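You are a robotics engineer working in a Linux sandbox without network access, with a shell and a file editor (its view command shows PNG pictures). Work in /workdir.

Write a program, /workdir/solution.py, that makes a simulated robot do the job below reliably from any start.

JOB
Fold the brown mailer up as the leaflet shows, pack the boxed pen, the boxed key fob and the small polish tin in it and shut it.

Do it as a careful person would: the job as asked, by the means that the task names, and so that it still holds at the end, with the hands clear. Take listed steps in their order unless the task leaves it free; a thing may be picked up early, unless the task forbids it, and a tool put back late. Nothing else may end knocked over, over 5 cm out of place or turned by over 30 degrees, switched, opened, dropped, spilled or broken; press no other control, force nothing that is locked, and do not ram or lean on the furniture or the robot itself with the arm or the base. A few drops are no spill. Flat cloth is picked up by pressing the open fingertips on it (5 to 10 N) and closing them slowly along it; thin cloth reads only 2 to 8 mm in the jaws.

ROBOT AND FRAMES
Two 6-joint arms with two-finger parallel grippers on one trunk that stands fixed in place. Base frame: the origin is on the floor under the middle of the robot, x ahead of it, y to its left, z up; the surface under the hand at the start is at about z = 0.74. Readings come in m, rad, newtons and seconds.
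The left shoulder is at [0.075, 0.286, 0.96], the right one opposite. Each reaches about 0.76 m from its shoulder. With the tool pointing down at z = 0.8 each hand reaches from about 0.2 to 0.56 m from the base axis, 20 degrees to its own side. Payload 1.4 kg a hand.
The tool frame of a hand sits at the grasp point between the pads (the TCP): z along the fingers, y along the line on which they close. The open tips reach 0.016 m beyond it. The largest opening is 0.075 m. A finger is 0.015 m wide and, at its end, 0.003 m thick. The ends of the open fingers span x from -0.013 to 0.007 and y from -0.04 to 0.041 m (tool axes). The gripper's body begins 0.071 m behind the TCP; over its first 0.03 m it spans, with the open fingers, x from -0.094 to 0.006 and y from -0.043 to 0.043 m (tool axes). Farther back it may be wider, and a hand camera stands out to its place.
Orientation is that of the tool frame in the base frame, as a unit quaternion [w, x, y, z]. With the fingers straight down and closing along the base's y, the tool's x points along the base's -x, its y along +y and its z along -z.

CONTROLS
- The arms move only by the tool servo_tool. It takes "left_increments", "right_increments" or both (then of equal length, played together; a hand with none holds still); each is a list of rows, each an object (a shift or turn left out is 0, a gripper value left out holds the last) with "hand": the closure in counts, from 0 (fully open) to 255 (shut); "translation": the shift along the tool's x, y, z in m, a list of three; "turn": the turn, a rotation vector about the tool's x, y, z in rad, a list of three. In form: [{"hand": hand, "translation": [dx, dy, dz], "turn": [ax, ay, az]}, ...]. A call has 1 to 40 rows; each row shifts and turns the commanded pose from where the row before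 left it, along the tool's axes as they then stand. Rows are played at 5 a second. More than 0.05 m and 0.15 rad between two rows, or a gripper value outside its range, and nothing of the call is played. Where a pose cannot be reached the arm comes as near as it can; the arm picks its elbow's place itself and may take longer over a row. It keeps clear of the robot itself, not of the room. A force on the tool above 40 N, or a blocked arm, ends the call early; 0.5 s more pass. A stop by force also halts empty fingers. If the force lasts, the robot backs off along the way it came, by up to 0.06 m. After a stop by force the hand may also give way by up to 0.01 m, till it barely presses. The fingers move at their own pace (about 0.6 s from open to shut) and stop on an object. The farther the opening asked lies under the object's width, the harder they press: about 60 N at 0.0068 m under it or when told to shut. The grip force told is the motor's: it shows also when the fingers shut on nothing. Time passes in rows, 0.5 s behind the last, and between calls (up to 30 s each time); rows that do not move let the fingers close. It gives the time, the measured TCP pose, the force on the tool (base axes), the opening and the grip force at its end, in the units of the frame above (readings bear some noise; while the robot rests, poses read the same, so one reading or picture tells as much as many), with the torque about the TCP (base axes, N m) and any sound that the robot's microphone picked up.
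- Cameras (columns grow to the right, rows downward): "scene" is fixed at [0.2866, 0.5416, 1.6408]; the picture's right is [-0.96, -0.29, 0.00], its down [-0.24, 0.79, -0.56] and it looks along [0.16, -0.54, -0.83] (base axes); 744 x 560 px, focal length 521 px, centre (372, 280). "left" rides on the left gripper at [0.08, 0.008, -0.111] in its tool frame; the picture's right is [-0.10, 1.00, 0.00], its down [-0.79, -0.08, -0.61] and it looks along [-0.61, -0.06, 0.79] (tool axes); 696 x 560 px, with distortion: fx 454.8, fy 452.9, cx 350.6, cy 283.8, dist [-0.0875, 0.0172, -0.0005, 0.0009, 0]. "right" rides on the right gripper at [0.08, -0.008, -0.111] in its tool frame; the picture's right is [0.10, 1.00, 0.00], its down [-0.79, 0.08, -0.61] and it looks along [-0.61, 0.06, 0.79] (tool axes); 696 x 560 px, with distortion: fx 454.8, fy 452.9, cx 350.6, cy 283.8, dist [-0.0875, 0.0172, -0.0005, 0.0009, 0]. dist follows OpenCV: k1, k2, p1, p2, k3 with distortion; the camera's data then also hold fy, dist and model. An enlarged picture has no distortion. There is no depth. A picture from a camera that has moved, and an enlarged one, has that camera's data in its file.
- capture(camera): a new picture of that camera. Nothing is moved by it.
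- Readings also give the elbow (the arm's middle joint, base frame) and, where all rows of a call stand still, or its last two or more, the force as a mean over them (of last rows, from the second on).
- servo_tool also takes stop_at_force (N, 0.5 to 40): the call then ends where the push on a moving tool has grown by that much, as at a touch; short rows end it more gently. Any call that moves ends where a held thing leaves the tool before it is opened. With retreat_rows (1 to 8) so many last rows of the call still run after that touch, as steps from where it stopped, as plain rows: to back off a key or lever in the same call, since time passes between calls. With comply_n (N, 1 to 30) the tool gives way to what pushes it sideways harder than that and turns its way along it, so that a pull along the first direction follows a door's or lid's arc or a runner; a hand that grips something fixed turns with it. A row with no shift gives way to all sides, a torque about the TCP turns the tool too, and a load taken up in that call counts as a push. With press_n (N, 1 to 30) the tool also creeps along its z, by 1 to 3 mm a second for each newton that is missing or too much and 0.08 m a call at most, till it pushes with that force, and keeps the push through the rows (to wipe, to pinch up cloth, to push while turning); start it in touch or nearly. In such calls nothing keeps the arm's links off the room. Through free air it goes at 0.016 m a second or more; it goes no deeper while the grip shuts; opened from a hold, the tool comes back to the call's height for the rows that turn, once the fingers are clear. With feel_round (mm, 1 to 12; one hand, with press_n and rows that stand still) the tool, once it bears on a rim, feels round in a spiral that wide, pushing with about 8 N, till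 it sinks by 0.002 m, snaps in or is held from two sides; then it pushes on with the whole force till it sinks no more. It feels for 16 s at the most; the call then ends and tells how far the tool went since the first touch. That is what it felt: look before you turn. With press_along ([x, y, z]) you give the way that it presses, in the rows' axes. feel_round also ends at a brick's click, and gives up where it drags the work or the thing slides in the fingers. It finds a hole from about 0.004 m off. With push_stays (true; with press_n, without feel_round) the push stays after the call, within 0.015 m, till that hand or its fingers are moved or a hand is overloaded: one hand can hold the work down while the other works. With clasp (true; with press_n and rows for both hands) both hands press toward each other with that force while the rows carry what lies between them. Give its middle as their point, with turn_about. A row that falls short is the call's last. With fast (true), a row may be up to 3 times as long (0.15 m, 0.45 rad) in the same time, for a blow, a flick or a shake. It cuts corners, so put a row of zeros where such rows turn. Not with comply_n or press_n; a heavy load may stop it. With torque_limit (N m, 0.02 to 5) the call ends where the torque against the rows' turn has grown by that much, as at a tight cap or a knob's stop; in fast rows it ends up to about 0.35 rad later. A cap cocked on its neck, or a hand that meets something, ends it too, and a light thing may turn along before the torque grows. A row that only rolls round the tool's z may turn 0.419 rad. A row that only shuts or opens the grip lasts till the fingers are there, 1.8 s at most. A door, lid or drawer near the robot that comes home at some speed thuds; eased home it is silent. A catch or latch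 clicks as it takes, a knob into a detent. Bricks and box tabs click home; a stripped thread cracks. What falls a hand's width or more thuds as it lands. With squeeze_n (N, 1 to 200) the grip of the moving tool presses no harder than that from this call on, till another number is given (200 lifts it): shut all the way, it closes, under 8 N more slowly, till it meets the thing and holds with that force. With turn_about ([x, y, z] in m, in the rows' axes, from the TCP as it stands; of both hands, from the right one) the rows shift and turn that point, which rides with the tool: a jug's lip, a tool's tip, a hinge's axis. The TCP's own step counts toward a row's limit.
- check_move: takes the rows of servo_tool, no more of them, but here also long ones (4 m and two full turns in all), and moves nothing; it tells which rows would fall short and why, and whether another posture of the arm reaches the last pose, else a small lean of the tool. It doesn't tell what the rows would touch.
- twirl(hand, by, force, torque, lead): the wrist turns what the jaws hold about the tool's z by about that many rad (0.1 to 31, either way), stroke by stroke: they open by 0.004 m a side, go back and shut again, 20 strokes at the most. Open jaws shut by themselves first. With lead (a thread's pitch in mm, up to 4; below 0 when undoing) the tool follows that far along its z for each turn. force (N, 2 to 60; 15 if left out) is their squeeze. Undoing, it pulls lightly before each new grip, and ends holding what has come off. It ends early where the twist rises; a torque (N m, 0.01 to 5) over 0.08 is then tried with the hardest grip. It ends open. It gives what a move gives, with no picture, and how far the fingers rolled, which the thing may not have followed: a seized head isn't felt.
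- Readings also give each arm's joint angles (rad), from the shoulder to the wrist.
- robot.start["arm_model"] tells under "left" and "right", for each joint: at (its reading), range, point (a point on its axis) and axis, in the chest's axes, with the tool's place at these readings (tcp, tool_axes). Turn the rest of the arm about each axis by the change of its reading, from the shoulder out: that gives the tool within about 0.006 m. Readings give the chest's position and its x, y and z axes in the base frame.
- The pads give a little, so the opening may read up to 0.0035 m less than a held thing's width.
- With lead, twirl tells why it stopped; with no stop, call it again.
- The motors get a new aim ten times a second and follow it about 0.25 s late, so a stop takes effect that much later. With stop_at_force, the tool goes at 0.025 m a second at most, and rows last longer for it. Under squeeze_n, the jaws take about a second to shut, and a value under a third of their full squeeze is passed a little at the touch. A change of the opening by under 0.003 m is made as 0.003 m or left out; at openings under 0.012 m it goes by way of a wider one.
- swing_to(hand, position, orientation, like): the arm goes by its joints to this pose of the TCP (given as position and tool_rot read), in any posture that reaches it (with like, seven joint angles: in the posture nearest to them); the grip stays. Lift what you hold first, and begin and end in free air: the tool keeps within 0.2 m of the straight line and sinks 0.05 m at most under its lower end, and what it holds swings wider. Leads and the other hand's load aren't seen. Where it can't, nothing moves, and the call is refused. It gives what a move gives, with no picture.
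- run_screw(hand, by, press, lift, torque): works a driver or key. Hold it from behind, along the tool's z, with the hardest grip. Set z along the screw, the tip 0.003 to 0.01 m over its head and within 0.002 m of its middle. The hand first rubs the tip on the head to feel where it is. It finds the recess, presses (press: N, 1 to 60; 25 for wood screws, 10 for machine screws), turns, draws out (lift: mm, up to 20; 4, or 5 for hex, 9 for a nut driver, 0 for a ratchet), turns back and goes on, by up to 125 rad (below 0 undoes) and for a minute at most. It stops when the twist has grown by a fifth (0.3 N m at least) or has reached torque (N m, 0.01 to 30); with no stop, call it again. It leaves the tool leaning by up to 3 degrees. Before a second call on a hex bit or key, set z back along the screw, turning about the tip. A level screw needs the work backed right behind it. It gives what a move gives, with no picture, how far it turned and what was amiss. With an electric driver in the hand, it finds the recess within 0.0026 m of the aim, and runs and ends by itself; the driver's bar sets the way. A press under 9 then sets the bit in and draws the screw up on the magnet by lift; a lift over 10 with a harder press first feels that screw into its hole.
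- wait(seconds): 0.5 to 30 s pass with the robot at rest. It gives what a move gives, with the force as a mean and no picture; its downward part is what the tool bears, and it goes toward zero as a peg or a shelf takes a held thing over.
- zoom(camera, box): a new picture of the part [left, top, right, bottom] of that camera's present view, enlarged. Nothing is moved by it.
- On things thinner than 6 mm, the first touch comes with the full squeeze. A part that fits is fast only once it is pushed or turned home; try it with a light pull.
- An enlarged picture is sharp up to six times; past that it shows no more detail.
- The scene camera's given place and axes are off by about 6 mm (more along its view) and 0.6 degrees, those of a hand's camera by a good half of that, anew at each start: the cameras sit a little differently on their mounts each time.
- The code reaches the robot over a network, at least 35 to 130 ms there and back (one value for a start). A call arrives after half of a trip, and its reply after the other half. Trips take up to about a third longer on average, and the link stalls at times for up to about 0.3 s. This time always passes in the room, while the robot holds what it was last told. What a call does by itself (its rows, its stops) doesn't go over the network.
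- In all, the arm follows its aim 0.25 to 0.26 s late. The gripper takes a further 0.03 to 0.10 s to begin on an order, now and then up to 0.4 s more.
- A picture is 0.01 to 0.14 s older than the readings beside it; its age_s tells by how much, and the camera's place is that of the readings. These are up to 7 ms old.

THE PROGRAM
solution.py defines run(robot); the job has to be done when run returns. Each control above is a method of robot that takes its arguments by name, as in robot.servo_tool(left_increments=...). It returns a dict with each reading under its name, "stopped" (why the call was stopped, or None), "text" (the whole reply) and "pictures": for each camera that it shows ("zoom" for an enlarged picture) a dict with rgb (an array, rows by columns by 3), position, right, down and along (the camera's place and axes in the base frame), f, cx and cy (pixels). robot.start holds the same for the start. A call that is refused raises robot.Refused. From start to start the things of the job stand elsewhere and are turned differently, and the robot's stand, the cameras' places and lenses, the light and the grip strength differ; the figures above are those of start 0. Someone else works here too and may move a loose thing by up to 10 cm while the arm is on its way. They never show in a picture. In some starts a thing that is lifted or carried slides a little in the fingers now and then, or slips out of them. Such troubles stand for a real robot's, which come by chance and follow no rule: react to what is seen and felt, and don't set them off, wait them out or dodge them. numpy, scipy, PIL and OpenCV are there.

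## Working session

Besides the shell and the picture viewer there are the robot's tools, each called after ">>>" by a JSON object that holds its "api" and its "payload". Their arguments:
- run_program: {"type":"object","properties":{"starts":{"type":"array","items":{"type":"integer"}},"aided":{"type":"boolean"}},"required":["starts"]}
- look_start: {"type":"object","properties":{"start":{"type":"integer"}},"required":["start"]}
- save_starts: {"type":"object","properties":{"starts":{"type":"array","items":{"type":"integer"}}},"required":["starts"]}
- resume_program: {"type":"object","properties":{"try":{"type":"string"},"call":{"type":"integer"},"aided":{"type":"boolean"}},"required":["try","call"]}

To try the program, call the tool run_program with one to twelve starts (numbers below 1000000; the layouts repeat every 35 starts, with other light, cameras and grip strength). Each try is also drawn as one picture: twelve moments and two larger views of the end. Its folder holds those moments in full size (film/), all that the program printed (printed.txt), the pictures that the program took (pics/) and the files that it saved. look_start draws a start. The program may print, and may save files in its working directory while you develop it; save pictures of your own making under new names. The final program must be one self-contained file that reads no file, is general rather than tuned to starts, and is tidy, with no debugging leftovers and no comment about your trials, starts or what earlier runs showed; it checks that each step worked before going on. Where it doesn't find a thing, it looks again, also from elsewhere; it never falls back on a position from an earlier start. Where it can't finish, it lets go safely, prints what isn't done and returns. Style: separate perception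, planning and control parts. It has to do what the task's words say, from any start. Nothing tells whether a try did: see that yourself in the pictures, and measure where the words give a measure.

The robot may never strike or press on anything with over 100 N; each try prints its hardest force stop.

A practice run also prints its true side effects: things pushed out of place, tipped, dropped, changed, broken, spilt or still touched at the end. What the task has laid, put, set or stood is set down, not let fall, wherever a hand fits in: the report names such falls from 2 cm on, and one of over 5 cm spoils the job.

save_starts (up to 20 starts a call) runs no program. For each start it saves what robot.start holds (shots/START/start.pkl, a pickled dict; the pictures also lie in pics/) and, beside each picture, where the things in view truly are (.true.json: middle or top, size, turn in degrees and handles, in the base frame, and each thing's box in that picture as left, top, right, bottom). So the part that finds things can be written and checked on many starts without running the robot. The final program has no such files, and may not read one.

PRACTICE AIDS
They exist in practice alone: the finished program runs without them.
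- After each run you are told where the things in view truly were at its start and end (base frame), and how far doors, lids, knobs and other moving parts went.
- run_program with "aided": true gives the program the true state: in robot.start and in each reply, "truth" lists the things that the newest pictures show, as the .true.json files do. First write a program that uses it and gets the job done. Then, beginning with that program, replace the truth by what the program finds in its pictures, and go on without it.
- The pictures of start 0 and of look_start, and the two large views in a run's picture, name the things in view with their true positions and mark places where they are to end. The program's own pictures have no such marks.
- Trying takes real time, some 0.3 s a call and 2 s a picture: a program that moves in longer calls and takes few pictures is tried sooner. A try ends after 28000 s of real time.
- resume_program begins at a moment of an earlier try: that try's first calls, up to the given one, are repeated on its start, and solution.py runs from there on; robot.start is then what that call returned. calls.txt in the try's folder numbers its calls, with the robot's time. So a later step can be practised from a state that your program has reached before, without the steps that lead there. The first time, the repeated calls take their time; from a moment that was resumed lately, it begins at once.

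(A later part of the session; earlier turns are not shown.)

View /tmp/m.png

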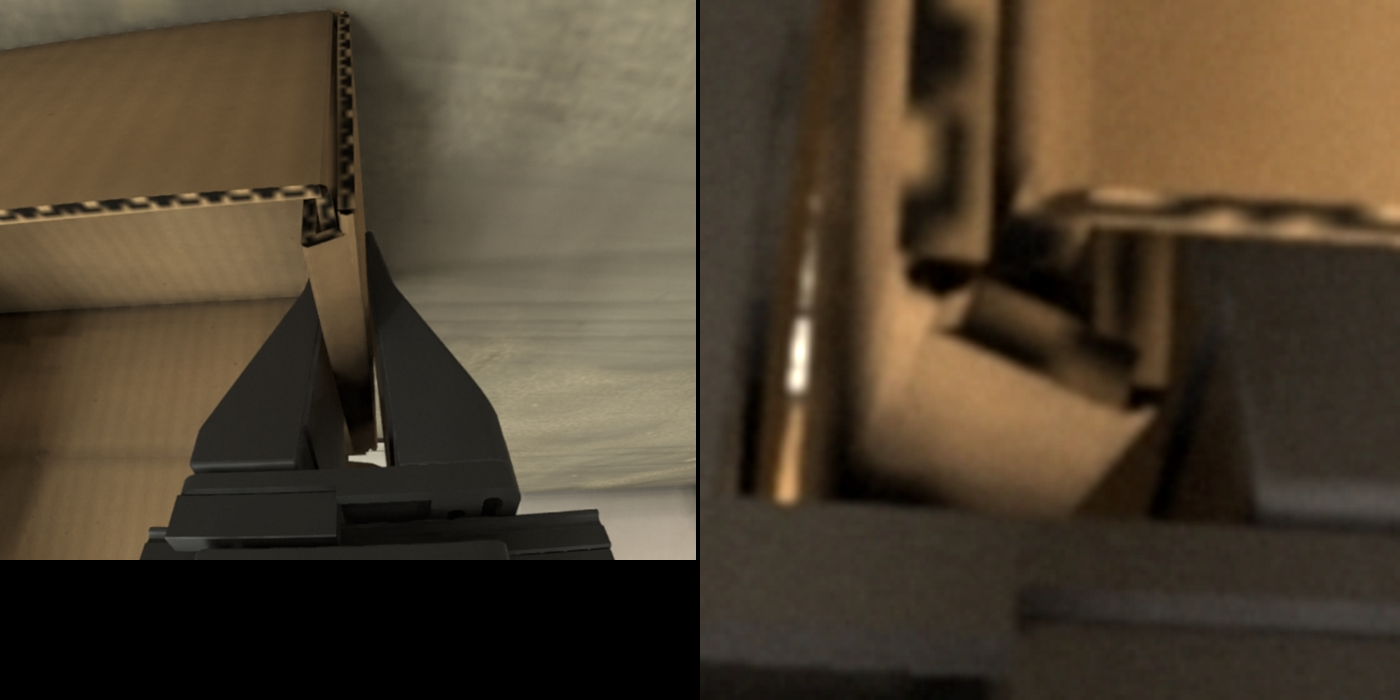

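View /workdir/start0/pics/000_left.png

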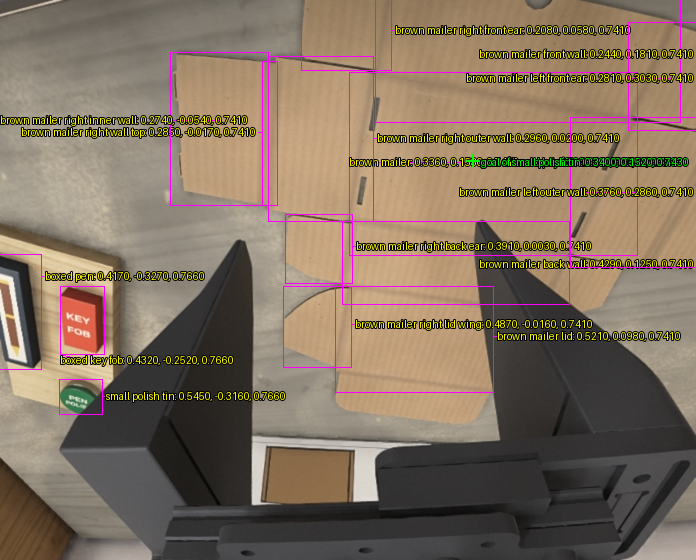

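```bash
cd /workdir; ls; wc -l src/*.py dev/*.py solution.py; cat solution.py; cat src/box.py
```

```text
dev
last.sh
old
pics
runs
shots
solution.py
src
start0
   67 src/box.py
  197 src/ctl.py
  223 src/geo.py
  257 src/job.py
  523 src/moves.py
  178 src/plan.py
    3 src/see.py
   16 dev/dry.py
    4 dev/ed.py
   25 dev/feas.py
   66 dev/kin.py
   97 dev/lab.py
   17 dev/layouts.py
   61 dev/model.py
    9 dev/mont.py
   10 dev/top.py
  121 dev/vis.py
   19 solution.py
 1893 total
import sys; sys.path.insert(0,'/workdir/dev')
from lab import *
@quiet
def run(robot):
    j=restore(robot,'052_start17/ck_side.pkl');w=j.world;b=j.body
    j.let_go()
    j.tug('left','back wall',lambda:j.fold(j.plan(Recline('right',w.but(),-14))))
    j.tug('left','front wall')
    j.save('tugged')
    j.crease('left outer wall',wall_moves,38,58);j.save('sides')
    m=j.brace([(Roll('right',w.but(),'right'),FLOOR_SPOTS)]);j.tell(m);j.roll(m)
    b.bear('right',-10*Z);j.let_go();j.sync();j.m=m;j.save('pinched')
    j.tug('left','front wall');j.tug('left','back wall');j.save('upright')
    m2=j.plan(Roll('left',w.but(),'left'));j.roll(m2);j.m2=m2;j.save('both')
    b.look('left')
    b.bear('right',0*Z);b.grip('right',.03,squeeze_n=200);j.note('open',m);b.pinch('right',25);j.note('pinch',m)
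    b.look('right')
    for h in HANDS: b.grip(h,.06,squeeze_n=200);j.note('open',m)
    j.save('open')
from geo import *
# ======================================================================================================================
# Model of the mailer. Its frame lies under the middle of the floor panel: x towards the lid, y to the left.
# ======================================================================================================================

CARD = 0.003
HALF_DEPTH, HALF_WIDTH, HEIGHT = 0.0614, 0.1034, 0.0716


class Panel:
    """A panel as it lies in the flat blank, with the crease that joins it to its parent."""

    def __init__(self, parent, hinge, axis, outline):
        self.parent, self.hinge, self.axis = parent, np.r_[hinge, CARD / 2], axis
        outline = np.array(outline, float)
        following = np.roll(outline, -1, 0)
        area = np.sum(outline[:, 0] * following[:, 1] - outline[:, 1] * following[:, 0])
        self.outline = outline if area > 0 else outline[::-1]
        self.sides = ConvexHull(outline).equations
        self.outward = np.cross(Z, axis)


def make_panels():
    def mirrored(half):
        return half + [(x, -y) for x, y in half[::-1]]

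    notch = [(-0.1315 + 0.011 * np.sin(a), 0.011 * np.cos(a)) for a in (1.05, 0.52, 0)]
    corner = [(0.293 + 0.023 * np.sin(a), 0.0644 + 0.023 * np.cos(a)) for a in np.linspace(0, np.pi / 2, 5)]
    ear = [(0.0647, 0.0998), (0.0647, 0.153), (0.0683, 0.1568), (0.114, 0.1568), (0.1273, 0.1323), (0.13, 0.0998)]
    wing = [(0.135, 0.0924), (0.136, 0.1005), (0.14, 0.11), (0.147, 0.1205), (0.156, 0.1312), (0.183, 0.1535),
            (0.2223, 0.1535), (0.2443, 0.0924)]
    outer = [(-0.0625, 0.1034), (-0.0625, 0.1742), (0.0625, 0.1742), (0.0625, 0.1034)]
    top = [(-0.0585, 0.1742), (-0.0585, 0.181), (0.0585, 0.181), (0.0585, 0.1742)]
    inner = [(-0.0585, 0.181), (-0.0553, 0.249), (0.0553, 0.249), (0.0585, 0.181)]
    panels = {
        'floor': Panel(None, (0, 0), Y, mirrored([(-0.0614, 0.1034), (0.0614, 0.1034)])),
        'front wall': Panel('floor', (-0.0614, 0), Y,
                            mirrored(notch + [(-0.1315, 0.0998), (-0.0614, 0.0998)]) + [(-0.1205, 0)]),
        'back wall': Panel('floor', (0.0614, 0), -Y, mirrored([(0.0614, 0.0998), (0.1327, 0.0998)])),
        'lid': Panel('back wall', (0.1327, 0), -Y, mirrored([(0.1327, 0.0924), (0.2513, 0.0924)])),
        'tuck flap': Panel('lid', (0.2513, 0), -Y, mirrored([(0.2513, 0.0874)] + corner))}
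    for side in HANDS:
        for name, parent, outline in (('front ear', 'front wall', np.array(ear) * [-1, 1]),
                                      ('back ear', 'back wall', ear), ('lid wing', 'lid', wing),
                                      ('outer wall', 'floor', outer), ('wall top', f'{side} outer wall', top),
                                      ('inner wall', f'{side} wall top', inner)):
            outline = np.array(outline) * [1, SIGN[side]]
            panels[f'{side} {name}'] = Panel(parent, (0, outline[0, 1]), SIGN[side] * X, outline)
    return panels


PANELS = make_panels()
FLAT = {name: 0.0 for name in PANELS}


def panel_frames(folds):
    """How each panel has moved from the flat blank, for fold angles in degrees."""
    frames = {None: np.eye(4)}
    for name, panel in PANELS.items():
        frames[name] = frames[panel.parent] @ about(panel.hinge, panel.axis, folds[name] * DEG)
    del frames[None]
    return frames


def carried(name):
    """The panel and all that hang on it."""
    return [name] + [each for child, panel in PANELS.items() if panel.parent == name for each in carried(child)]
```

```bash
cd /workdir; cat src/geo.py src/ctl.py
```

```text
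from contextlib import suppress

import cv2
import numpy as np
from scipy.optimize import least_squares
from scipy.sparse.csgraph import dijkstra
from scipy.spatial import ConvexHull
from scipy.spatial.transform import Rotation


class Trouble(Exception):
    """A step that cannot be planned or did not work."""


# ======================================================================================================================
# Geometry
# ======================================================================================================================

X, Y, Z = np.eye(3)
DEG = np.pi / 180
TABLE = 0.74
HANDS = ('left', 'right')
SIGN = {'left': 1, 'right': -1}
OTHER = {'left': 'right', 'right': 'left'}


def unit(vector):
    vector = np.asarray(vector, float)
    return vector / np.linalg.norm(vector, axis=-1, keepdims=True)


def rot(axis, angle=1.0):
    """Rotation matrices of the rotation vectors axis * angle."""
    vector = np.asarray(axis, float) * np.asarray(angle, float)[..., None]
    turns = np.linalg.norm(vector, axis=-1)[..., None, None] / np.pi
    skew = np.cross(np.eye(3), vector[..., None, :])
    return np.eye(3) + np.sinc(turns) * skew + 0.5 * np.sinc(turns / 2) ** 2 * (skew @ skew)


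def rotvec(matrix):
    return Rotation.from_matrix(matrix).as_rotvec()


def pose(turn=np.eye(3), place=(0, 0, 0)):
    turn, place = np.asarray(turn, float), np.asarray(place, float)
    result = np.zeros(np.broadcast_shapes(turn.shape[:-2], place.shape[:-1]) + (4, 4))
    result[..., :3, :3], result[..., :3, 3], result[..., 3, 3] = turn, place, 1
    return result


def shift(place):
    return pose(place=place)


def turned(matrix, vector):
    return (matrix[..., :3, :3] @ np.asarray(vector, float)[..., None])[..., 0]


def inv(frame):
    back = np.swapaxes(frame[..., :3, :3], -1, -2)
    return pose(back, -turned(back, frame[..., :3, 3]))


def apply(frame, points):
    return np.asarray(points, float) @ frame[:3, :3].T + frame[:3, 3]


def about(point, axis, angle):
    """Motion that turns about the line through the point."""
    turn = rot(axis, angle)
    return pose(turn, point - turned(turn, point))


def twist(vector):
    return pose(rot(vector[3:6]), vector[:3])


def untwist(frame):
    return np.r_[frame[:3, 3], rotvec(frame[:3, :3])]


def axes(z, x):
    """Orientation with the given z axis and its x axis as near as may be to the given one."""
    z = unit(z)
    y = unit(np.cross(z, x))
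    return np.stack(np.broadcast_arrays(np.cross(y, z), y, z), -1)


def on_table(x, y, yaw):
    return pose(rot(Z, yaw), np.stack(np.broadcast_arrays(x, y, TABLE), -1))


def heading(frame):
    return np.arctan2(frame[..., 1, 0], frame[..., 0, 0])


def gap(first, second):
    """Distance and angle between two poses."""
    step = untwist(inv(first) @ second)
    return np.linalg.norm(step[:3]), np.linalg.norm(step[3:])


def line(start, ends, step=0.01, turn=0.08):
    """Poses in small steps from the start through the ends."""
    path = []
    for end in ends:
        distance, angle = gap(start, end)
        count = max(1, int(np.ceil(max(distance / step, angle / turn))))
        path += [start @ twist(untwist(inv(start) @ end) * (k + 1) / count) for k in range(count)]
        start = end
    return path


def grid(*ranges):
    """All combinations of the values, as one flat array for each range."""
    return [values.ravel() for values in np.meshgrid(*ranges, indexing='ij')]


# ======================================================================================================================
# Model of an arm
# ======================================================================================================================

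STRAIGHT = np.array([0, 0, np.pi / 2, 0, np.pi / 2, 0])
LOWEST = np.array([-2.583, -1.536, 0.035, -1.536, 0.035, -2.059])
HIGHEST = np.array([3.019, 2.059, 3.054, 1.536, 3.107, 2.059])
GAINS = np.array([80, 80, 80, 10, 10, 10])
FLEX = np.array([0, 0.06, 0.06, 0.55, 0.55, 0]) * DEG
OPEN = 0.075
TIP = 0.015


class Chain:
    """Kinematics of an arm; base and offset hold what calibration found out about it."""

    def __init__(self, hand):
        self.sign = side = SIGN[hand]
        places = [(0.06, 0.9191), (0.08, 0.96), (0.08, 1.224), (0.325, 1.284), (0.399, 1.284), (0.4343, 1.284)]
        self.points = np.array([(x, 0.3 * side, z) for x, z in places])
        self.axes = np.array([-side * Z, Y, Y, Y, side * Z, -side * X])
        self.home = pose(axes(X, -Z), [0.5653, 0.3 * side, 1.24])
        self.base, self.offset = np.eye(4), np.zeros(6)

    def links(self, joints):
        """How each link has moved from the straight posture."""
        steps = about(self.points, self.axes, joints + self.offset - STRAIGHT)
        frames = [self.base]
        for k in range(6):
            frames.append(frames[-1] @ steps[..., k, :, :])
        return np.stack(frames[1:], -3)

    def tool(self, joints):
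        return self.links(joints)[..., 5, :, :] @ self.home

    def joint_lines(self, joints):
        links = self.links(joints)
        return turned(links, self.points) + links[..., :3, 3], turned(links, self.axes)

    def jacobian(self, joints):
        points, directions = self.joint_lines(joints)
        return np.r_[np.cross(directions, self.tool(joints)[:3, 3] - points).T, directions.T]

    def effort(self, joints, force):
        """Torque on each joint while the fingertips push with the force."""
        points, directions = self.joint_lines(joints)
        tip = (self.tool(joints) @ shift(Z * TIP))[..., None, :3, 3]
        return np.cross(directions, tip - points) @ force

    def solve(self, tool):
        """Joint angles for tool poses, and by how many rad they are within the arm's range."""
        tool = inv(self.base) @ tool
        wrist = tool[..., :3, 3] - 0.044 * tool[..., :3, 0] - 0.1663 * tool[..., :3, 2] - self.points[0]
        azimuth = np.arctan2(wrist[..., 1], wrist[..., 0])
        local = rot(Z, -azimuth) @ tool[..., :3, :3] @ self.home[:3, :3].T
        yaw = np.arcsin(np.clip(local[..., 1, 0], -1, 1))
        pitch = (np.arctan2(-local[..., 2, 0], local[..., 0, 0]) + 1.5) % (2 * np.pi) - 1.5
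        rest = rot(Z, -yaw) @ rot(Y, -pitch) @ local
        roll = np.arctan2(rest[..., 2, 1], rest[..., 1, 1])
        out = np.hypot(wrist[..., 0], wrist[..., 1]) - 0.02 - 0.074 * np.cos(pitch)
        up = wrist[..., 2] - 0.0409 + 0.074 * np.sin(pitch)
        upper, fore, span = 0.264, np.hypot(0.245, 0.06), np.hypot(out, up)
        bend = np.arccos(np.clip((span ** 2 - upper ** 2 - fore ** 2) / (2 * upper * fore), -1, 1))
        shoulder = np.arctan2(out, up) - np.arctan2(fore * np.sin(bend), upper + fore * np.cos(bend))
        elbow = bend + np.arctan2(0.06, 0.245)
        joints = np.stack([-self.sign * azimuth, shoulder, elbow, pitch - shoulder - elbow + np.pi / 2,
                           np.pi / 2 + self.sign * yaw, -self.sign * roll], -1) - self.offset
        margin = np.minimum(np.minimum(joints - LOWEST, HIGHEST - joints).min(-1), (bend - 0.25) / 2)
        return joints, margin - 10 * np.maximum(span - upper - fore, 0)


def finger_spheres():
    """Spheres that fill a finger, as x, y from the pad, z and radius in the tool's axes."""
    spheres = []
    for z, back, radius in ((0.0135, -0.0065, 0.0015), (0.007, -0.012, 0.002), (-0.001, -0.019, 0.003),
                            (-0.011, -0.028, 0.004), (-0.023, -0.038, 0.006), (-0.036, -0.05, 0.009),
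                            (-0.051, -0.085, 0.012)):
        count = int((0.0065 - back - 2 * radius) / (0.008 + radius)) + 2
        spheres += [(x, radius, z, radius) for x in np.linspace(back + radius, 0.0065 - radius, count)]
    return np.array(spheres)


FINGER = finger_spheres()
PALM = np.array([(x, y, -0.079, 0.019) for x in np.linspace(-0.078, -0.01, 4) for y in (-0.028, 0, 0.028)]
                + [(-0.044, 0, z, 0.034) for z in (-0.11, -0.135, -0.165)]
                + [(x, 0, -0.111, 0.009) for x in (0, 0.02, 0.04, 0.06)] + [(0.083, 0, -0.114, 0.022)])
LIMBS = np.array([(1, 0.08, z, 0.045) for z in (1.1, 1.16, 1.224)]
                 + [(2, x, 1.284, 0.042) for x in np.linspace(0.11, 0.325, 6)]
                 + [(3, 0.36, 1.32, 0.035), (3, 0.399, 1.33, 0.038)])
RADII = np.r_[FINGER[:, 3], FINGER[:, 3], PALM[:, 3], LIMBS[:, 3]]
DEPTHS = np.r_[FINGER[:, 2], FINGER[:, 2], PALM[:, 2], -np.ones(len(LIMBS))]


def hand_spheres(tool, width):
    finger = FINGER[:, :3] + Y * width / 2
    local = np.r_[finger, finger * [1, -1, 1], PALM[:, :3]]
    return local @ np.swapaxes(tool[..., :3, :3], -1, -2) + tool[..., None, :3, 3]


def arm_spheres(chain, joints, width):
    """Centres of the spheres that fill an arm; RADII holds their sizes."""
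    links = chain.links(joints)
    carriers = links[..., LIMBS[:, 0].astype(int), :, :]
    limbs = turned(carriers, np.c_[LIMBS[:, 1], np.full(len(LIMBS), 0.3 * chain.sign), LIMBS[:, 2]])
    return np.concatenate([hand_spheres(links[..., 5, :, :] @ chain.home, width), limbs + carriers[..., :3, 3]], -2)
from moves import *
from see import *
# ======================================================================================================================
# Control of the arms
# ======================================================================================================================

LINK_MASSES = ((1, 0.9, 0.08, 1.09), (2, 0.8, 0.2, 1.27), (3, 0.47, 0.38, 1.3), (4, 0.4, 0.42, 1.284),
               (5, 0.7, 0.48, 1.28))
PLAY = np.array([0.15, 0.11, 0.05, 0.04, 0.13, 0.14]) * DEG
DROOP = np.array([0, 0.003, 0.003, 0, 0, 0])


class Arm:
    """Turns true tool poses into commands for soft joints with friction, and readings into true tool poses."""

    def __init__(self, hand, chain, reply):
        self.hand, self.chain, self.nominal = hand, chain, Chain(hand)
        self.mount, self.load, self.opening = camera_mount(hand), np.zeros(3), OPEN
        self.lead, self.slack = np.zeros(6), np.zeros(6)
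        self.motors = np.delete(reply[f'{hand}_joint angles'], 2)
        self.read(reply)
        self.command, self.goal = self.reading, self.tool

    def read(self, reply):
        w, x, y, z = reply[f'{self.hand}_tool_rot']
        self.reading = pose(Rotation.from_quat([x, y, z, w]).as_matrix(), reply[f'{self.hand}_position'])
        self.width = reply[f'{self.hand}_width']
        motors = np.delete(reply[f'{self.hand}_joint angles'], 2)
        tool, weights = self.nominal.tool(motors), np.repeat([4, 0.8], 3)
        error = np.r_[self.reading[:3, 3] - tool[:3, 3], rotvec(self.reading[:3, :3] @ tool[:3, :3].T)]
        jacobian = self.nominal.jacobian(motors) * weights[:, None]
        motors = motors + np.linalg.solve(jacobian.T @ jacobian + np.eye(6), jacobian.T @ (error * weights))
        moved = motors - self.motors
        self.slack = np.clip(self.slack + np.where(np.abs(moved) > 0.0015, moved / PLAY, 0), -1, 1)
        self.motors = motors

    def weight(self, joints):
        """Torque of the arm's own weight on each joint."""
        links, (points, directions) = self.nominal.links(joints), self.nominal.joint_lines(joints)
        torque = np.zeros(6)
        for k, mass, x, z in LINK_MASSES:
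            levers = apply(links[k], [x, 0.3 * self.chain.sign, z]) - points[:k + 1]
            torque[:k + 1] -= 9.81 * mass * np.cross(directions[:k + 1], levers)[:, 2]
        return torque

    def friction(self, joints):
        """How far each joint's aim has to lead it before it moves."""
        return np.array([7, 2.3 * abs(self.weight(joints)[1]), 19, 14, 15, 15]) * 1e-3

    @property
    def joints(self):
        return self.motors + FLEX * (self.weight(self.motors) - self.chain.effort(self.motors, self.load)) - PLAY * self.slack

    @property
    def tool(self):
        return self.chain.tool(self.joints)

    def spheres(self):
        return arm_spheres(self.chain, self.chain.solve(self.goal)[0], self.opening)

    def aims(self, path, forces):
        """Aims for the motors that take the tool along the path while it pushes with the forces."""
        aims, previous = [], self.chain.solve(self.goal)[0]
        for joints, force in zip(self.chain.solve(np.array(path))[0], forces):
            self.lead, previous = np.clip(self.lead + (joints - previous) / 0.002, -1, 1), joints
            aims.append(joints + self.lead * (self.friction(joints) + PLAY) - FLEX * self.weight(joints) - DROOP
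                        + self.chain.effort(joints, force) * (1 / GAINS + FLEX))
        self.goal, self.load = path[-1], np.array(forces[-1], float)
        return aims

    def felt(self):
        """The force with which the fingertips push, from how far the moving joints trail their aims."""
        friction = self.friction(self.motors)
        trailing = self.nominal.solve(self.command)[0] + DROOP - self.motors - self.slack * friction
        yielding = self.chain.effort(self.motors, np.eye(3)) / GAINS[:, None]
        return np.linalg.lstsq(yielding / friction[:, None], trailing / friction, rcond=None)[0]

    def give(self, direction):
        """How far the fingertips yield along the direction for each newton."""
        return self.chain.effort(self.motors, direction) ** 2 @ (1 / GAINS + FLEX)

    def nudge(self):
        """An aim that takes each joint the rest of its way to the goal."""
        aim, friction = self.nominal.solve(self.command)[0], self.friction(self.motors)
        error = self.chain.solve(self.goal)[0] - self.joints
        way, off = np.sign(error), np.abs(error) > np.repeat([0.0015, 0.004], 3)
        still = self.motors + self.chain.effort(self.motors, self.load) / GAINS
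        self.lead = np.where(off, way, self.lead)
        return np.where(off, still + way * np.maximum((aim - still) * way, 0.85 * friction) + 0.8 * error, aim)


class Body:
    """Both arms and the cameras."""

    def __init__(self, robot, world):
        self.robot, self.world = robot, world
        self.arms = {hand: Arm(hand, world.chains[hand], robot.start) for hand in HANDS}
        self.sounds = []

    def call(self, name, **arguments):
        try:
            return getattr(self.robot, name)(**arguments)
        except self.robot.Refused as refusal:
            raise Trouble(f'{name} was refused: {refusal}') from refusal

    def drive(self, name, **arguments):
        reply = self.call(name, **arguments)
        for arm in self.arms.values():
            arm.read(reply)
        self.sounds += [reply['sound']] if reply.get('sound') else []
        return reply

    def send(self, aims, widths=(), **options):
        """Play lists of motor aims and of openings, all equally long, by hand."""
        widths, steps = dict(widths), {hand: [] for hand in aims}
        previous = {hand: self.arms[hand].nominal.solve(self.arms[hand].command)[0] for hand in aims}
        for k in range(len(next(iter(aims.values())))):
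            aim = {hand: np.clip(aims[hand][k], LOWEST + 0.005, HIGHEST - 0.005) for hand in aims}
            for parts in range(1, 40):
                tools = {hand: self.arms[hand].nominal.tool(np.linspace(previous[hand], aim[hand], parts + 1))
                         for hand in aims}
                if all(np.all(np.less(gap(*pair), (0.048, 0.145))) for way in tools.values() for pair in zip(way, way[1:])):
                    break
            for hand in aims:
                steps[hand] += [(tool, widths[hand][k] if hand in widths else None) for tool in tools[hand][1:]]
            previous = aim
        for first in range(0, len(next(iter(steps.values()))), 40):
            rows = {f'{hand}_increments': [self.row(self.arms[hand], *step) for step in steps[hand][first:first + 40]]
                    for hand in aims}
            reply = self.drive('servo_tool', **rows, **options)
            short = [f'{key}: {value}' for key, value in reply.items() if 'out of reach' in key]
            if reply['stopped'] or short:
                for hand in aims:
                    self.regain(hand)
                raise Trouble(reply['stopped'] or short[0])

    @staticmethod
    def row(arm, tool, width):
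        step, arm.command = untwist(inv(arm.command) @ tool), tool
        row = {'translation': step[:3].tolist(), 'turn': step[3:].tolist()}
        if width is not None:
            row['hand'], arm.opening = int(round(255 * (1 - width / OPEN))), width
        return row

    def regain(self, hand):
        """After a call that ended early, make the commanded pose a known one again."""
        arm = self.arms[hand]
        arm.command = arm.reading
        x, y, z, w = Rotation.from_matrix(arm.command[:3, :3]).as_quat()
        with suppress(Trouble):
            self.drive('swing_to', hand=hand, position=arm.command[:3, 3].tolist(), orientation=[w, x, y, z])
        arm.load, arm.lead = np.zeros(3), np.zeros(6)
        arm.goal = arm.tool

    def follow(self, hand, path, force=(0, 0, 0), width=None, **options):
        """Move through the poses, one a row; force and width are one value or one for each pose."""
        aims = self.arms[hand].aims(path, np.broadcast_to(force, (len(path), 3)))
        self.send({hand: aims}, {} if width is None else {hand: np.broadcast_to(width, len(path))}, **options)

    def go(self, hand, *tools, step=0.01, **options):
        self.follow(hand, line(self.arms[hand].goal, tools, step), **options)

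    def bear(self, hand, force):
        """Change the tool's push gradually."""
        arm = self.arms[hand]
        self.follow(hand, [arm.goal] * 3, np.linspace(arm.load, force, 4)[1:])

    def grip(self, hand, width, **options):
        arm = self.arms[hand]
        self.follow(hand, [arm.goal] * 4, arm.load, width, **options)

    def pinch(self, hand, squeeze):
        """Shut the fingers with that force."""
        arm = self.arms[hand]
        self.follow(hand, [arm.goal] * 6, arm.load, 0, squeeze_n=squeeze)
        arm.opening = arm.width

    def settle(self, hand, tolerance=0.0015, tries=3):
        arm = self.arms[hand]
        for _ in range(tries):
            if gap(arm.tool @ shift(Z * TIP), arm.goal @ shift(Z * TIP))[0] > tolerance:
                self.send({hand: [arm.nudge()]})

    def travel(self, hand, tool, width=None):
        """Go to a pose through free air."""
        arm = self.arms[hand]
        width = arm.opening if width is None else width
        start, goal = arm.chain.solve(np.array([arm.goal, tool]))[0]
        legs = route(self.world, hand, start, goal, max(width, arm.opening), self.arms[OTHER[hand]].spheres())
        joints = np.concatenate([np.r_[leg[:-2:2], leg[-2:]] for leg in legs])
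        self.follow(hand, list(arm.chain.tool(joints)), width=width)

    def look(self, camera):
        return View(self.call('capture', camera=camera)['pictures'][camera])

    def zoom(self, camera, box):
        return View(self.call('zoom', camera=camera, box=[int(edge) for edge in box])['pictures']['zoom'])
```

```bash
cd /workdir; cat src/plan.py src/job.py
```

```text
from box import *
# ======================================================================================================================
# Planning: what is in the way, and ways round it
# ======================================================================================================================

STAND_FRONT, STAND_TOP = 0.176, 0.87
GOOD_ENOUGH = 0.25


class Slab:
    """A convex outline in the xy plane of a frame, from z = 0 up to a height."""

    def __init__(self, frame, sides, height):
        self.frame, self.sides, self.height = frame, sides, height

    @classmethod
    def block(cls, frame, length, width, height):
        sides = np.array([(1, 0, -length / 2), (-1, 0, -length / 2), (0, 1, -width / 2), (0, -1, -width / 2)])
        return cls(frame, sides, height)

    def distance(self, points):
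        back = inv(self.frame)
        planes = np.r_[self.sides[:, :2] @ back[:2] + np.outer(self.sides[:, 2], [0, 0, 0, 1]), back[2:3]]
        values = planes[:, :3].astype(points.dtype) @ points.reshape(-1, 3).T + planes[:, 3:].astype(points.dtype)
        beside, above = values[:-1].max(0), np.abs(values[-1] - self.height / 2) - self.height / 2
        outside = np.hypot(np.maximum(beside, 0), np.maximum(above, 0))
        return (outside + np.minimum(np.maximum(beside, above), 0)).reshape(points.shape[:-1])


STAND = Slab.block(pose(place=[STAND_FRONT - 0.3, 0, 0]), 0.6, 2, STAND_TOP)


class World:
    """What is known about the room: the arms' kinematics, the mailer, and the other things on the table."""

    def __init__(self):
        self.chains = {hand: Chain(hand) for hand in HANDS}
        self.place, self.folds, self.things = None, dict(FLAT), {}

    def but(self, place=None, folds=(), things=()):
        """The same world with the mailer elsewhere or folded otherwise, or with more things."""
        other = World.__new__(World)
        other.chains, other.things = self.chains, {**self.things, **dict(things)}
        other.place, other.folds = self.place if place is None else place, {**self.folds, **dict(folds)}
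        return other

    def emptied(self):
        other = self.but()
        other.place, other.things = None, {}
        return other

    def frames(self):
        return {name: self.place @ frame for name, frame in panel_frames(self.folds).items()}

    def crease(self, name):
        """A point on a panel's crease and the axis about which it folds, in the base frame."""
        frame = self.frames()[name]
        return apply(frame, PANELS[name].hinge), turned(frame, PANELS[name].axis)

    def slabs(self):
        frames = {} if self.place is None else self.frames()
        return {**self.things, **{name: Slab(frame, PANELS[name].sides, CARD) for name, frame in frames.items()}}

    def clearance(self, spheres, touch=(), reach=0.02):
        """Least distance of arms from the room; the fingers may touch the named things as far up as reach."""
        spheres = spheres.astype(np.float32)
        spared = np.where(DEPTHS > TIP - reach, 1, 0).astype(np.float32)
        nearest = spheres[..., 2] - TABLE + (spared if 'table' in touch else 0)
        nearest = np.minimum(nearest, STAND.distance(spheres) + (DEPTHS < -0.5))
        for name, slab in self.slabs().items():
            nearest = np.minimum(nearest, slab.distance(spheres) + (spared if name in touch else 0))
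        return (nearest - RADII).min(-1)


def apart(spheres, others):
    """Least distance of arms from the postures of the other arm, less an allowance for their bulk."""
    bulky = (RADII > 0.005) | (DEPTHS > 0.013)
    ours, theirs = spheres[..., bulky, :].astype(np.float32), others[..., bulky, :].reshape(-1, 3).astype(np.float32)
    squares = (ours ** 2).sum(-1)[..., None] + (theirs ** 2).sum(-1) - 2 * ours @ theirs.T
    sizes = np.resize(RADII[bulky], len(theirs)).astype(np.float32)
    return ((np.sqrt(np.maximum(squares, 0)) - sizes).min(-1) - RADII[bulky]).min(-1) - 0.012


def merit(clearance, margin=np.inf):
    return np.minimum(np.tanh(clearance / 0.014), np.tanh(margin / 0.2))


class Station:
    """One moment of a move, for all its candidates: tool poses, opening, the world then, and what may be touched."""

    def __init__(self, tools, width, world, *contact):
        self.tools, self.width, self.world, self.contact = tools, width, world, contact

    def spheres(self, hand, which):
        chain = self.world.chains[hand]
        return arm_spheres(chain, chain.solve(self.tools[which])[0], self.width)


def rate(hand, stations, others=None):
    """Merit of each candidate, from 1 for roomy down to 0 and less for impossible."""
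    merits = np.ones(len(stations[0].tools))
    for station in stations:
        merits = np.minimum(merits, merit(np.inf, station.world.chains[hand].solve(station.tools)[1]))
    for station in stations if len(merits) else ():
        alive, dead = np.split(np.argsort(-merits), [max(np.sum(merits > 0.1), 200)])
        spheres = station.spheres(hand, alive)
        room = station.world.clearance(spheres, *station.contact)
        room = room if others is None else np.minimum(room, apart(spheres, others))
        merits[alive], merits[dead] = np.minimum(merits[alive], merit(room)), -1
    return merits


def orientations(steepest=75, step=15, rolls=12):
    """Tool orientations spread over all that lean no farther than so many degrees from straight down."""
    directions = [-Z]
    for lean in np.arange(step, steepest + 1, step) * DEG:
        count = int(round(360 * np.sin(lean) / step))
        directions += [rot(Z, 2 * np.pi * k / count) @ rot(Y, lean) @ -Z for k in range(count)]
    return (axes(directions, unit([-1, 0.01, 0.3]))[:, None] @ rot(Z, np.arange(rolls) * 2 * np.pi / rolls)).reshape(-1, 3, 3)


def route(world, hand, start, goal, width, others):
    """Joint angles in small steps along a free way between two postures."""
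    chain, rng = world.chains[hand], np.random.default_rng(0)

    def room(joints):
        spheres = arm_spheres(chain, joints, width)
        return np.minimum(world.clearance(spheres), apart(spheres, others))

    def steps(first, last):
        count = max(np.abs(last - first).max() / 0.05, gap(chain.tool(first), chain.tool(last))[0] / 0.012)
        return np.linspace(first, last, int(count) + 2)[1:]

    ends = np.array([start, goal])
    end_room, end_spheres = room(ends) - 0.002, arm_spheres(chain, ends, width)

    def is_free(first, last):
        joints = steps(first, last)
        travel = np.linalg.norm(arm_spheres(chain, joints, width)[:, None] - end_spheres, axis=-1).max(-1)
        return np.all(room(joints) > np.minimum((end_room + 0.12 * travel).min(-1), 0.025))

    tools = chain.tool(ends)
    backed = np.concatenate([shift(Z * up) @ tools @ shift(-Z * back) @ pose(rot(Y, lean))
                             for up in (0, 0.05, 0.12, 0.2) for back in (0, 0.04, 0.09) for lean in (0, 0.4, -0.4)])
    backed, margins = chain.solve(backed)
    mixed = start + (goal - start) * rng.uniform(0, 1, (400, 1)) + rng.normal(0, 0.35, (400, 6)) - [0, 0.25, 0, 0, 0, 0]
    nodes = np.r_[backed[margins > 0.05], np.clip(mixed, LOWEST + 0.15, HIGHEST - 0.15)]
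    nodes = np.r_[ends, nodes[(room(nodes) > 0.025) & (chain.solve(chain.tool(nodes))[1] > 0.05)][:220]]
    costs = np.linalg.norm((nodes[:, None] - nodes) * [1.5, 1.5, 1.2, 0.7, 0.7, 0.4], axis=-1) + 0.15
    checked = set()
    for _ in range(700):
        lengths, previous = dijkstra(costs, indices=0, return_predecessors=True)
        if np.isinf(lengths[1]):
            break
        way = [1]
        while way[0] != 0:
            way.insert(0, previous[way[0]])
        legs = list(zip(way, way[1:]))
        blocked = next((leg for leg in legs if leg not in checked and not is_free(*nodes[list(leg)])), None)
        if blocked is None:
            return [steps(nodes[first], nodes[last]) for first, last in legs]
        checked.update(legs[:legs.index(blocked)])
        costs[blocked] = costs[blocked[::-1]] = 0
        costs[blocked[0]] *= 1 + 0.03 * (blocked[0] > 1)
        costs[:, blocked[1]] *= 1 + 0.03 * (blocked[1] > 1)
    raise Trouble(f'no free way for the {hand} arm')


def outline_of(world):
    """Corners of all panels in the base frame."""
    return np.concatenate([apply(frame, np.c_[PANELS[name].outline, np.zeros(len(PANELS[name].outline))])
                           for name, frame in world.frames().items()])


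def backdrop(world):
    """The leaflet leans on its stand behind the blank: a sloping wall from the blank's far end on."""
    foot = [outline_of(world)[:, 0].max() + 0.025, 0, TABLE]
    return Slab.block(pose(rot(Y, -55 * DEG), foot) @ shift([0.15, 0, -0.1]), 0.3, 2, 0.1)
from ctl import *
from vis import find_blank, fit_flat, find_tips, fit_mount
# ======================================================================================================================
# The job
# ======================================================================================================================

PARKED = {'left': pose(rot(Z, 0.9) @ rot(Y, -0.3) @ axes(-Z, -X), [0.29, 0.58, 0.97]),
          'right': pose(rot(Z, -0.2) @ rot(Y, -0.3) @ axes(-Z, -X), [0.36, -0.4, 0.97])}


def fit_chain(chain, mount, sightings):
    """Joint offsets and base pose that best explain where the camera was seen to be."""
    spread = np.repeat([0.015, 0.05, 0.012, 0.008], 3)
    joints, cameras, weights = map(np.array, zip(*sightings))

    def misfit(values):
        chain.offset = values[:6] * spread[:6]
        chain.base = shift(chain.points[0]) @ twist(values[6:] * spread[6:]) @ shift(-chain.points[0])
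        errors = inv(cameras) @ chain.tool(joints) @ mount
        errors = np.c_[errors[:, :3, 3], rotvec(errors[:, :3, :3])]
        return np.r_[values, (weights @ errors[..., None]).ravel()]

    return misfit(least_squares(misfit, np.zeros(12), loss='soft_l1', f_scale=2, max_nfev=30).x)[12:].reshape(-1, 6)


class Job:
    def __init__(self, robot):
        self.world = World()
        self.body = Body(robot, self.world)
        self.arms = self.body.arms

    def park(self, hand):
        self.body.travel(hand, PARKED[hand])

    def calibrate(self, hand):
        arm, place = self.arms[hand], self.world.place
        options = [ranked(Gaze(hand, self.world, apply(place, [x, y * SIGN[hand], 0]), arm.mount, OPEN, steepest=45),
                          self.arms[OTHER[hand]].spheres())
                   for x, y in ((0, 0.1), (0.12, 0.06), (0, -0.05))]
        tools = np.concatenate([gaze.tools[merits > 0.8] for gaze, merits in options])
        joints = arm.chain.solve(tools)[0] * [1.5, 1.5, 1.5, 1, 1, 0.6]
        chosen = [np.linalg.norm(joints - joints.mean(0), axis=1).argmin()]
        while len(chosen) < 7:
            chosen.append(np.linalg.norm(joints[:, None] - joints[chosen], axis=2).min(1).argmax())
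        views, postures = [], []
        for k in sorted(chosen, key=lambda k: joints[k, 5]):
            self.body.travel(hand, tools[k], OPEN)
            views.append(self.body.look(hand))
            postures.append(arm.joints)
        arm.mount = fit_mount(views[0], find_tips(views, hand), hand)
        for coarse in (True, False):
            sightings, info = [], []
            for view, joints in zip(views, postures):
                camera, weight, _, count, share = fit_flat(view, inv(place) @ arm.chain.tool(joints) @ arm.mount, coarse,
                                                           (14, 9, 6, 4, 3, 3) if coarse else (8, 5, 3, 3))
                info.append((count, round(float(share), 2)))
                if count > 50 and share > 0.6:
                    spread = np.linalg.inv(weight + np.eye(6)) + np.diag(np.repeat([0.0007, 0.002], 3) ** 2)
                    sightings.append((joints, place @ camera, np.linalg.cholesky(np.linalg.inv(spread)).T))
            errors = fit_chain(arm.chain, arm.mount, sightings)
        print(hand, info, np.linalg.norm(errors, axis=1), arm.chain.offset / DEG)
        arm.goal = arm.tool
        self.park(hand)

    holder = None

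    def make_room(self, move):
        """Park the other arm if it is in the way of the move."""
        other = OTHER[move.hand]
        if apart(move.swept(), self.arms[other].spheres()).min() < 0.015:
            self.park(other)

    def press(self, press, force, raised=0.0):
        """Press the mailer on the table, where it may be raised so far."""
        body, hand, place = self.body, press.hand, press.worlds[0].place
        body.travel(hand, shift(Z * raised) @ press.clear(place), 0)
        body.go(hand, press.at(place, raised + 0.006))
        body.settle(hand, 0.003, 1)
        body.go(hand, press.at(place, -0.001), step=0.003)
        body.bear(hand, -Z * force)

    def lift_off(self, hand):
        lifted = shift(Z * 0.01) @ self.arms[hand].goal
        self.body.bear(hand, np.zeros(3))
        self.body.go(hand, lifted, lifted @ shift(-Z * 0.04))

    def let_go(self):
        holder, self.holder = self.holder, None
        if holder:
            self.lift_off(holder.hand)

    def drag(self, goal):
        self.let_go()
        presses = drag_presses(self.world, goal)
        for press in presses.values():
            self.tell(press)
            self.make_room(press)
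            self.press(press, 5)
        start = self.world.place
        count = int(max(gap(start @ shift(Y * y), goal @ shift(Y * y))[0] for y in (-0.2, 0.2)) / 0.008) + 4
        aims = {}
        for hand, press in presses.items():
            path = [press.at(place, -0.001) for place in places_between(start, goal, count)]
            pull = 2 * unit(path[-1][:3, 3] - path[0][:3, 3]) - 5 * Z
            aims[hand] = self.arms[hand].aims(path + path[-1:], [pull] * count + [-5 * Z])
        self.body.send(aims)
        self.world.place = goal
        for hand in HANDS:
            self.lift_off(hand)

    def brace(self, options):
        """Choose among the moves, and hold the mailer for it unless the present hold will do."""
        if self.holder:
            hand = self.holder.hand
            held, contact = self.holder.swept()[:2], self.holder.stations()[1].contact
            usable = [move for move, spots in options if move.hand != hand and tuple(self.holder.spot[:2]) in spots
                      and min(world.clearance(held[1], *contact) for world in move.worlds()) > 0.006]
            move, quality = best(usable, held)
            if move and quality - self.holder.strain(move) > 0.3:
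                return move
        pairs = [best_pair(move, Press(OTHER[move.hand], move.worlds(), spots)) for move, spots in options]
        move, holder, quality = max(pairs, key=lambda pair: pair[2])
        if move is None:
            raise Trouble(f'no way to fold the {options[0][0].name}')
        self.let_go()
        self.tell(holder, quality)
        self.make_room(holder)
        self.press(holder, HOLDING)
        self.holder = holder
        return move

    def crease(self, name, moves, least, aim):
        """Bend a panel until it stays at the least angle or more."""
        peak = aim / KEPT_SHARE + ELASTIC
        for _ in range(7):
            if self.world.folds[name] >= least:
                return
            move = self.brace(moves(self.world, name, peak))
            self.tell(move)
            self.fold(move)
            self.sync(move.hand)
            if move.end == peak:
                peak = min(peak + max(aim - self.world.folds[name] - 2, 0) / KEPT_SHARE, peak + 20, 178)
        raise Trouble(f'the {name} does not stay folded')

    def prop_front(self):
        """Give the front wall a first bend, so that a finger can get behind it."""
        body, world, level = self.body, self.world, self.world.place
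        self.let_go()
        rock, prop, holder = rocking_moves(world)
        for move in (rock, prop, holder):
            self.tell(move)
        self.make_room(rock)
        self.engage(rock)
        self.sweep(rock)
        world.place = prop.lifted.place
        body.travel(prop.hand, prop.clear(prop.world), prop.width)
        body.go(prop.hand, prop.at(prop.world, 0.015), prop.at(prop.world))
        body.settle(prop.hand)
        self.note('under', prop)
        self.withdraw(rock, rock.end)
        world.place = rocked(rock.world, 10).place
        self.press(holder, HOLDING, 0.015)
        world.place, self.holder = level, holder
        self.note('pressed', prop)
        body.bear(prop.hand, prop.push(prop.start))
        self.withdraw(prop, self.sweep(prop))

    def sweep(self, move):
        """Follow the panel's arc in stages; returns the angle at which the finger stopped."""
        arm, angles = self.arms[move.hand], [move.start]
        while (left := abs(move.end - angles[-1])) > 1e-6:
            angles.append(angles[-1] + move.way * min(0.008 / np.linalg.norm(move.lever(angles[-1])) / DEG, 6, left))
        for stage in np.array_split(angles[1:], len(angles) // (16 if move.on_table else 6) + 1):
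            self.body.follow(move.hand, [move.at(move.loaded(angle)) for angle in stage], [move.push(angle) for angle in stage])
            error = apply(arm.tool, Z * TIP) - apply(arm.goal, Z * TIP)
            self.note('stage', move)
            if isinstance(move, Hook) and error @ move.inward(stage[-1]) > 0.012 or np.linalg.norm(error) > 0.028:
                return stage[-1]
            ahead = move.ahead(stage[-1])
            missing = -(error @ ahead) / arm.give(ahead)
            move.stiffer = np.clip(move.stiffer + 0.7 * missing / move.resistance(stage[-1]), 0.5, 2.2)
        if move.end > 100:
            self.body.settle(move.hand, 0.003, 2)
            self.note('settled', move)
        return move.end

    def engage(self, move):
        """Bring the finger to the panel."""
        body, hand = self.body, move.hand
        body.travel(hand, move.clear(move.world), move.width)
        near, there = move.at(move.world, 0.015), move.at(move.world)
        if move.on_table:
            body.go(hand, shift(Z * 0.005) @ near)
            body.settle(hand)
            body.go(hand, shift(-Z * 0.002) @ near, step=0.003)
            body.bear(hand, -2 * Z)
            body.go(hand, shift(-Z * 0.002) @ there, step=0.003, force=-2 * Z)
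            body.bear(hand, move.push(move.start) - Z)
        else:
            body.go(hand, near)
            body.settle(hand, 0.002, 2)
            body.go(hand, there, step=0.004)
            body.bear(hand, move.push(move.start))
        self.note('in', move)

    def withdraw(self, move, peak):
        """Let the panel spring back, and take the finger away."""
        shares, rest = np.linspace(0, 1, 9)[1:], move.relaxed(peak)
        self.body.follow(move.hand, [move.at(move.relaxed(peak, share)) for share in shares],
                         [move.push(peak) * (1 - share) ** 2 for share in shares])
        self.body.go(move.hand, move.at(rest, 0.016), move.clear(rest))
        self.world.folds = rest.folds
        self.note('off', move)

    def fold(self, move):
        self.engage(move)
        self.withdraw(move, self.sweep(move))

    def plan(self, move):
        """The best candidate of the move that keeps clear of the other arm where it is."""
        move, _ = best([move], self.arms[OTHER[move.hand]].spheres())
        self.tell(move)
        return move

    def tug(self, hand, wall, meanwhile=None):
        body = self.body
        move = self.plan(Tug(hand, self.world, wall))
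        body.travel(hand, move.clear(move.world), move.width)
        body.settle(hand, 0.003, 1)
        body.go(hand, move.at(move.world))
        body.pinch(hand, 20)
        self.note('grasp %.4f' % self.arms[hand].width, move)
        body.bear(hand, -6 * Z)
        angles = np.linspace(move.start, move.end, 8)
        body.follow(hand, [move.at(move.loaded(angle)) for angle in angles], [move.push(angle) for angle in angles])
        self.note('drawn', move)
        self.world.folds[wall] = 91
        if meanwhile:
            meanwhile()
        body.bear(hand, np.zeros(3))
        body.grip(hand, move.width, squeeze_n=200)
        body.go(hand, move.clear(move.loaded(move.end)))
        self.sync(hand)
        self.note('off', move)

    def roll(self, move):
        """Roll an inner wall over the ears and pinch the double wall."""
        body, side = self.body, move.hand
        self.engage(move)
        if self.sweep(move) != move.end:
            raise Trouble(f'the {side} inner wall is stuck')
        body.go(side, move.astride(), step=0.005)
        self.note('astride', move)
        body.pinch(side, 25)
        self.note('pinch %.4f' % self.arms[side].width, move)
        self.world.folds = move.loaded(270).folds
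```

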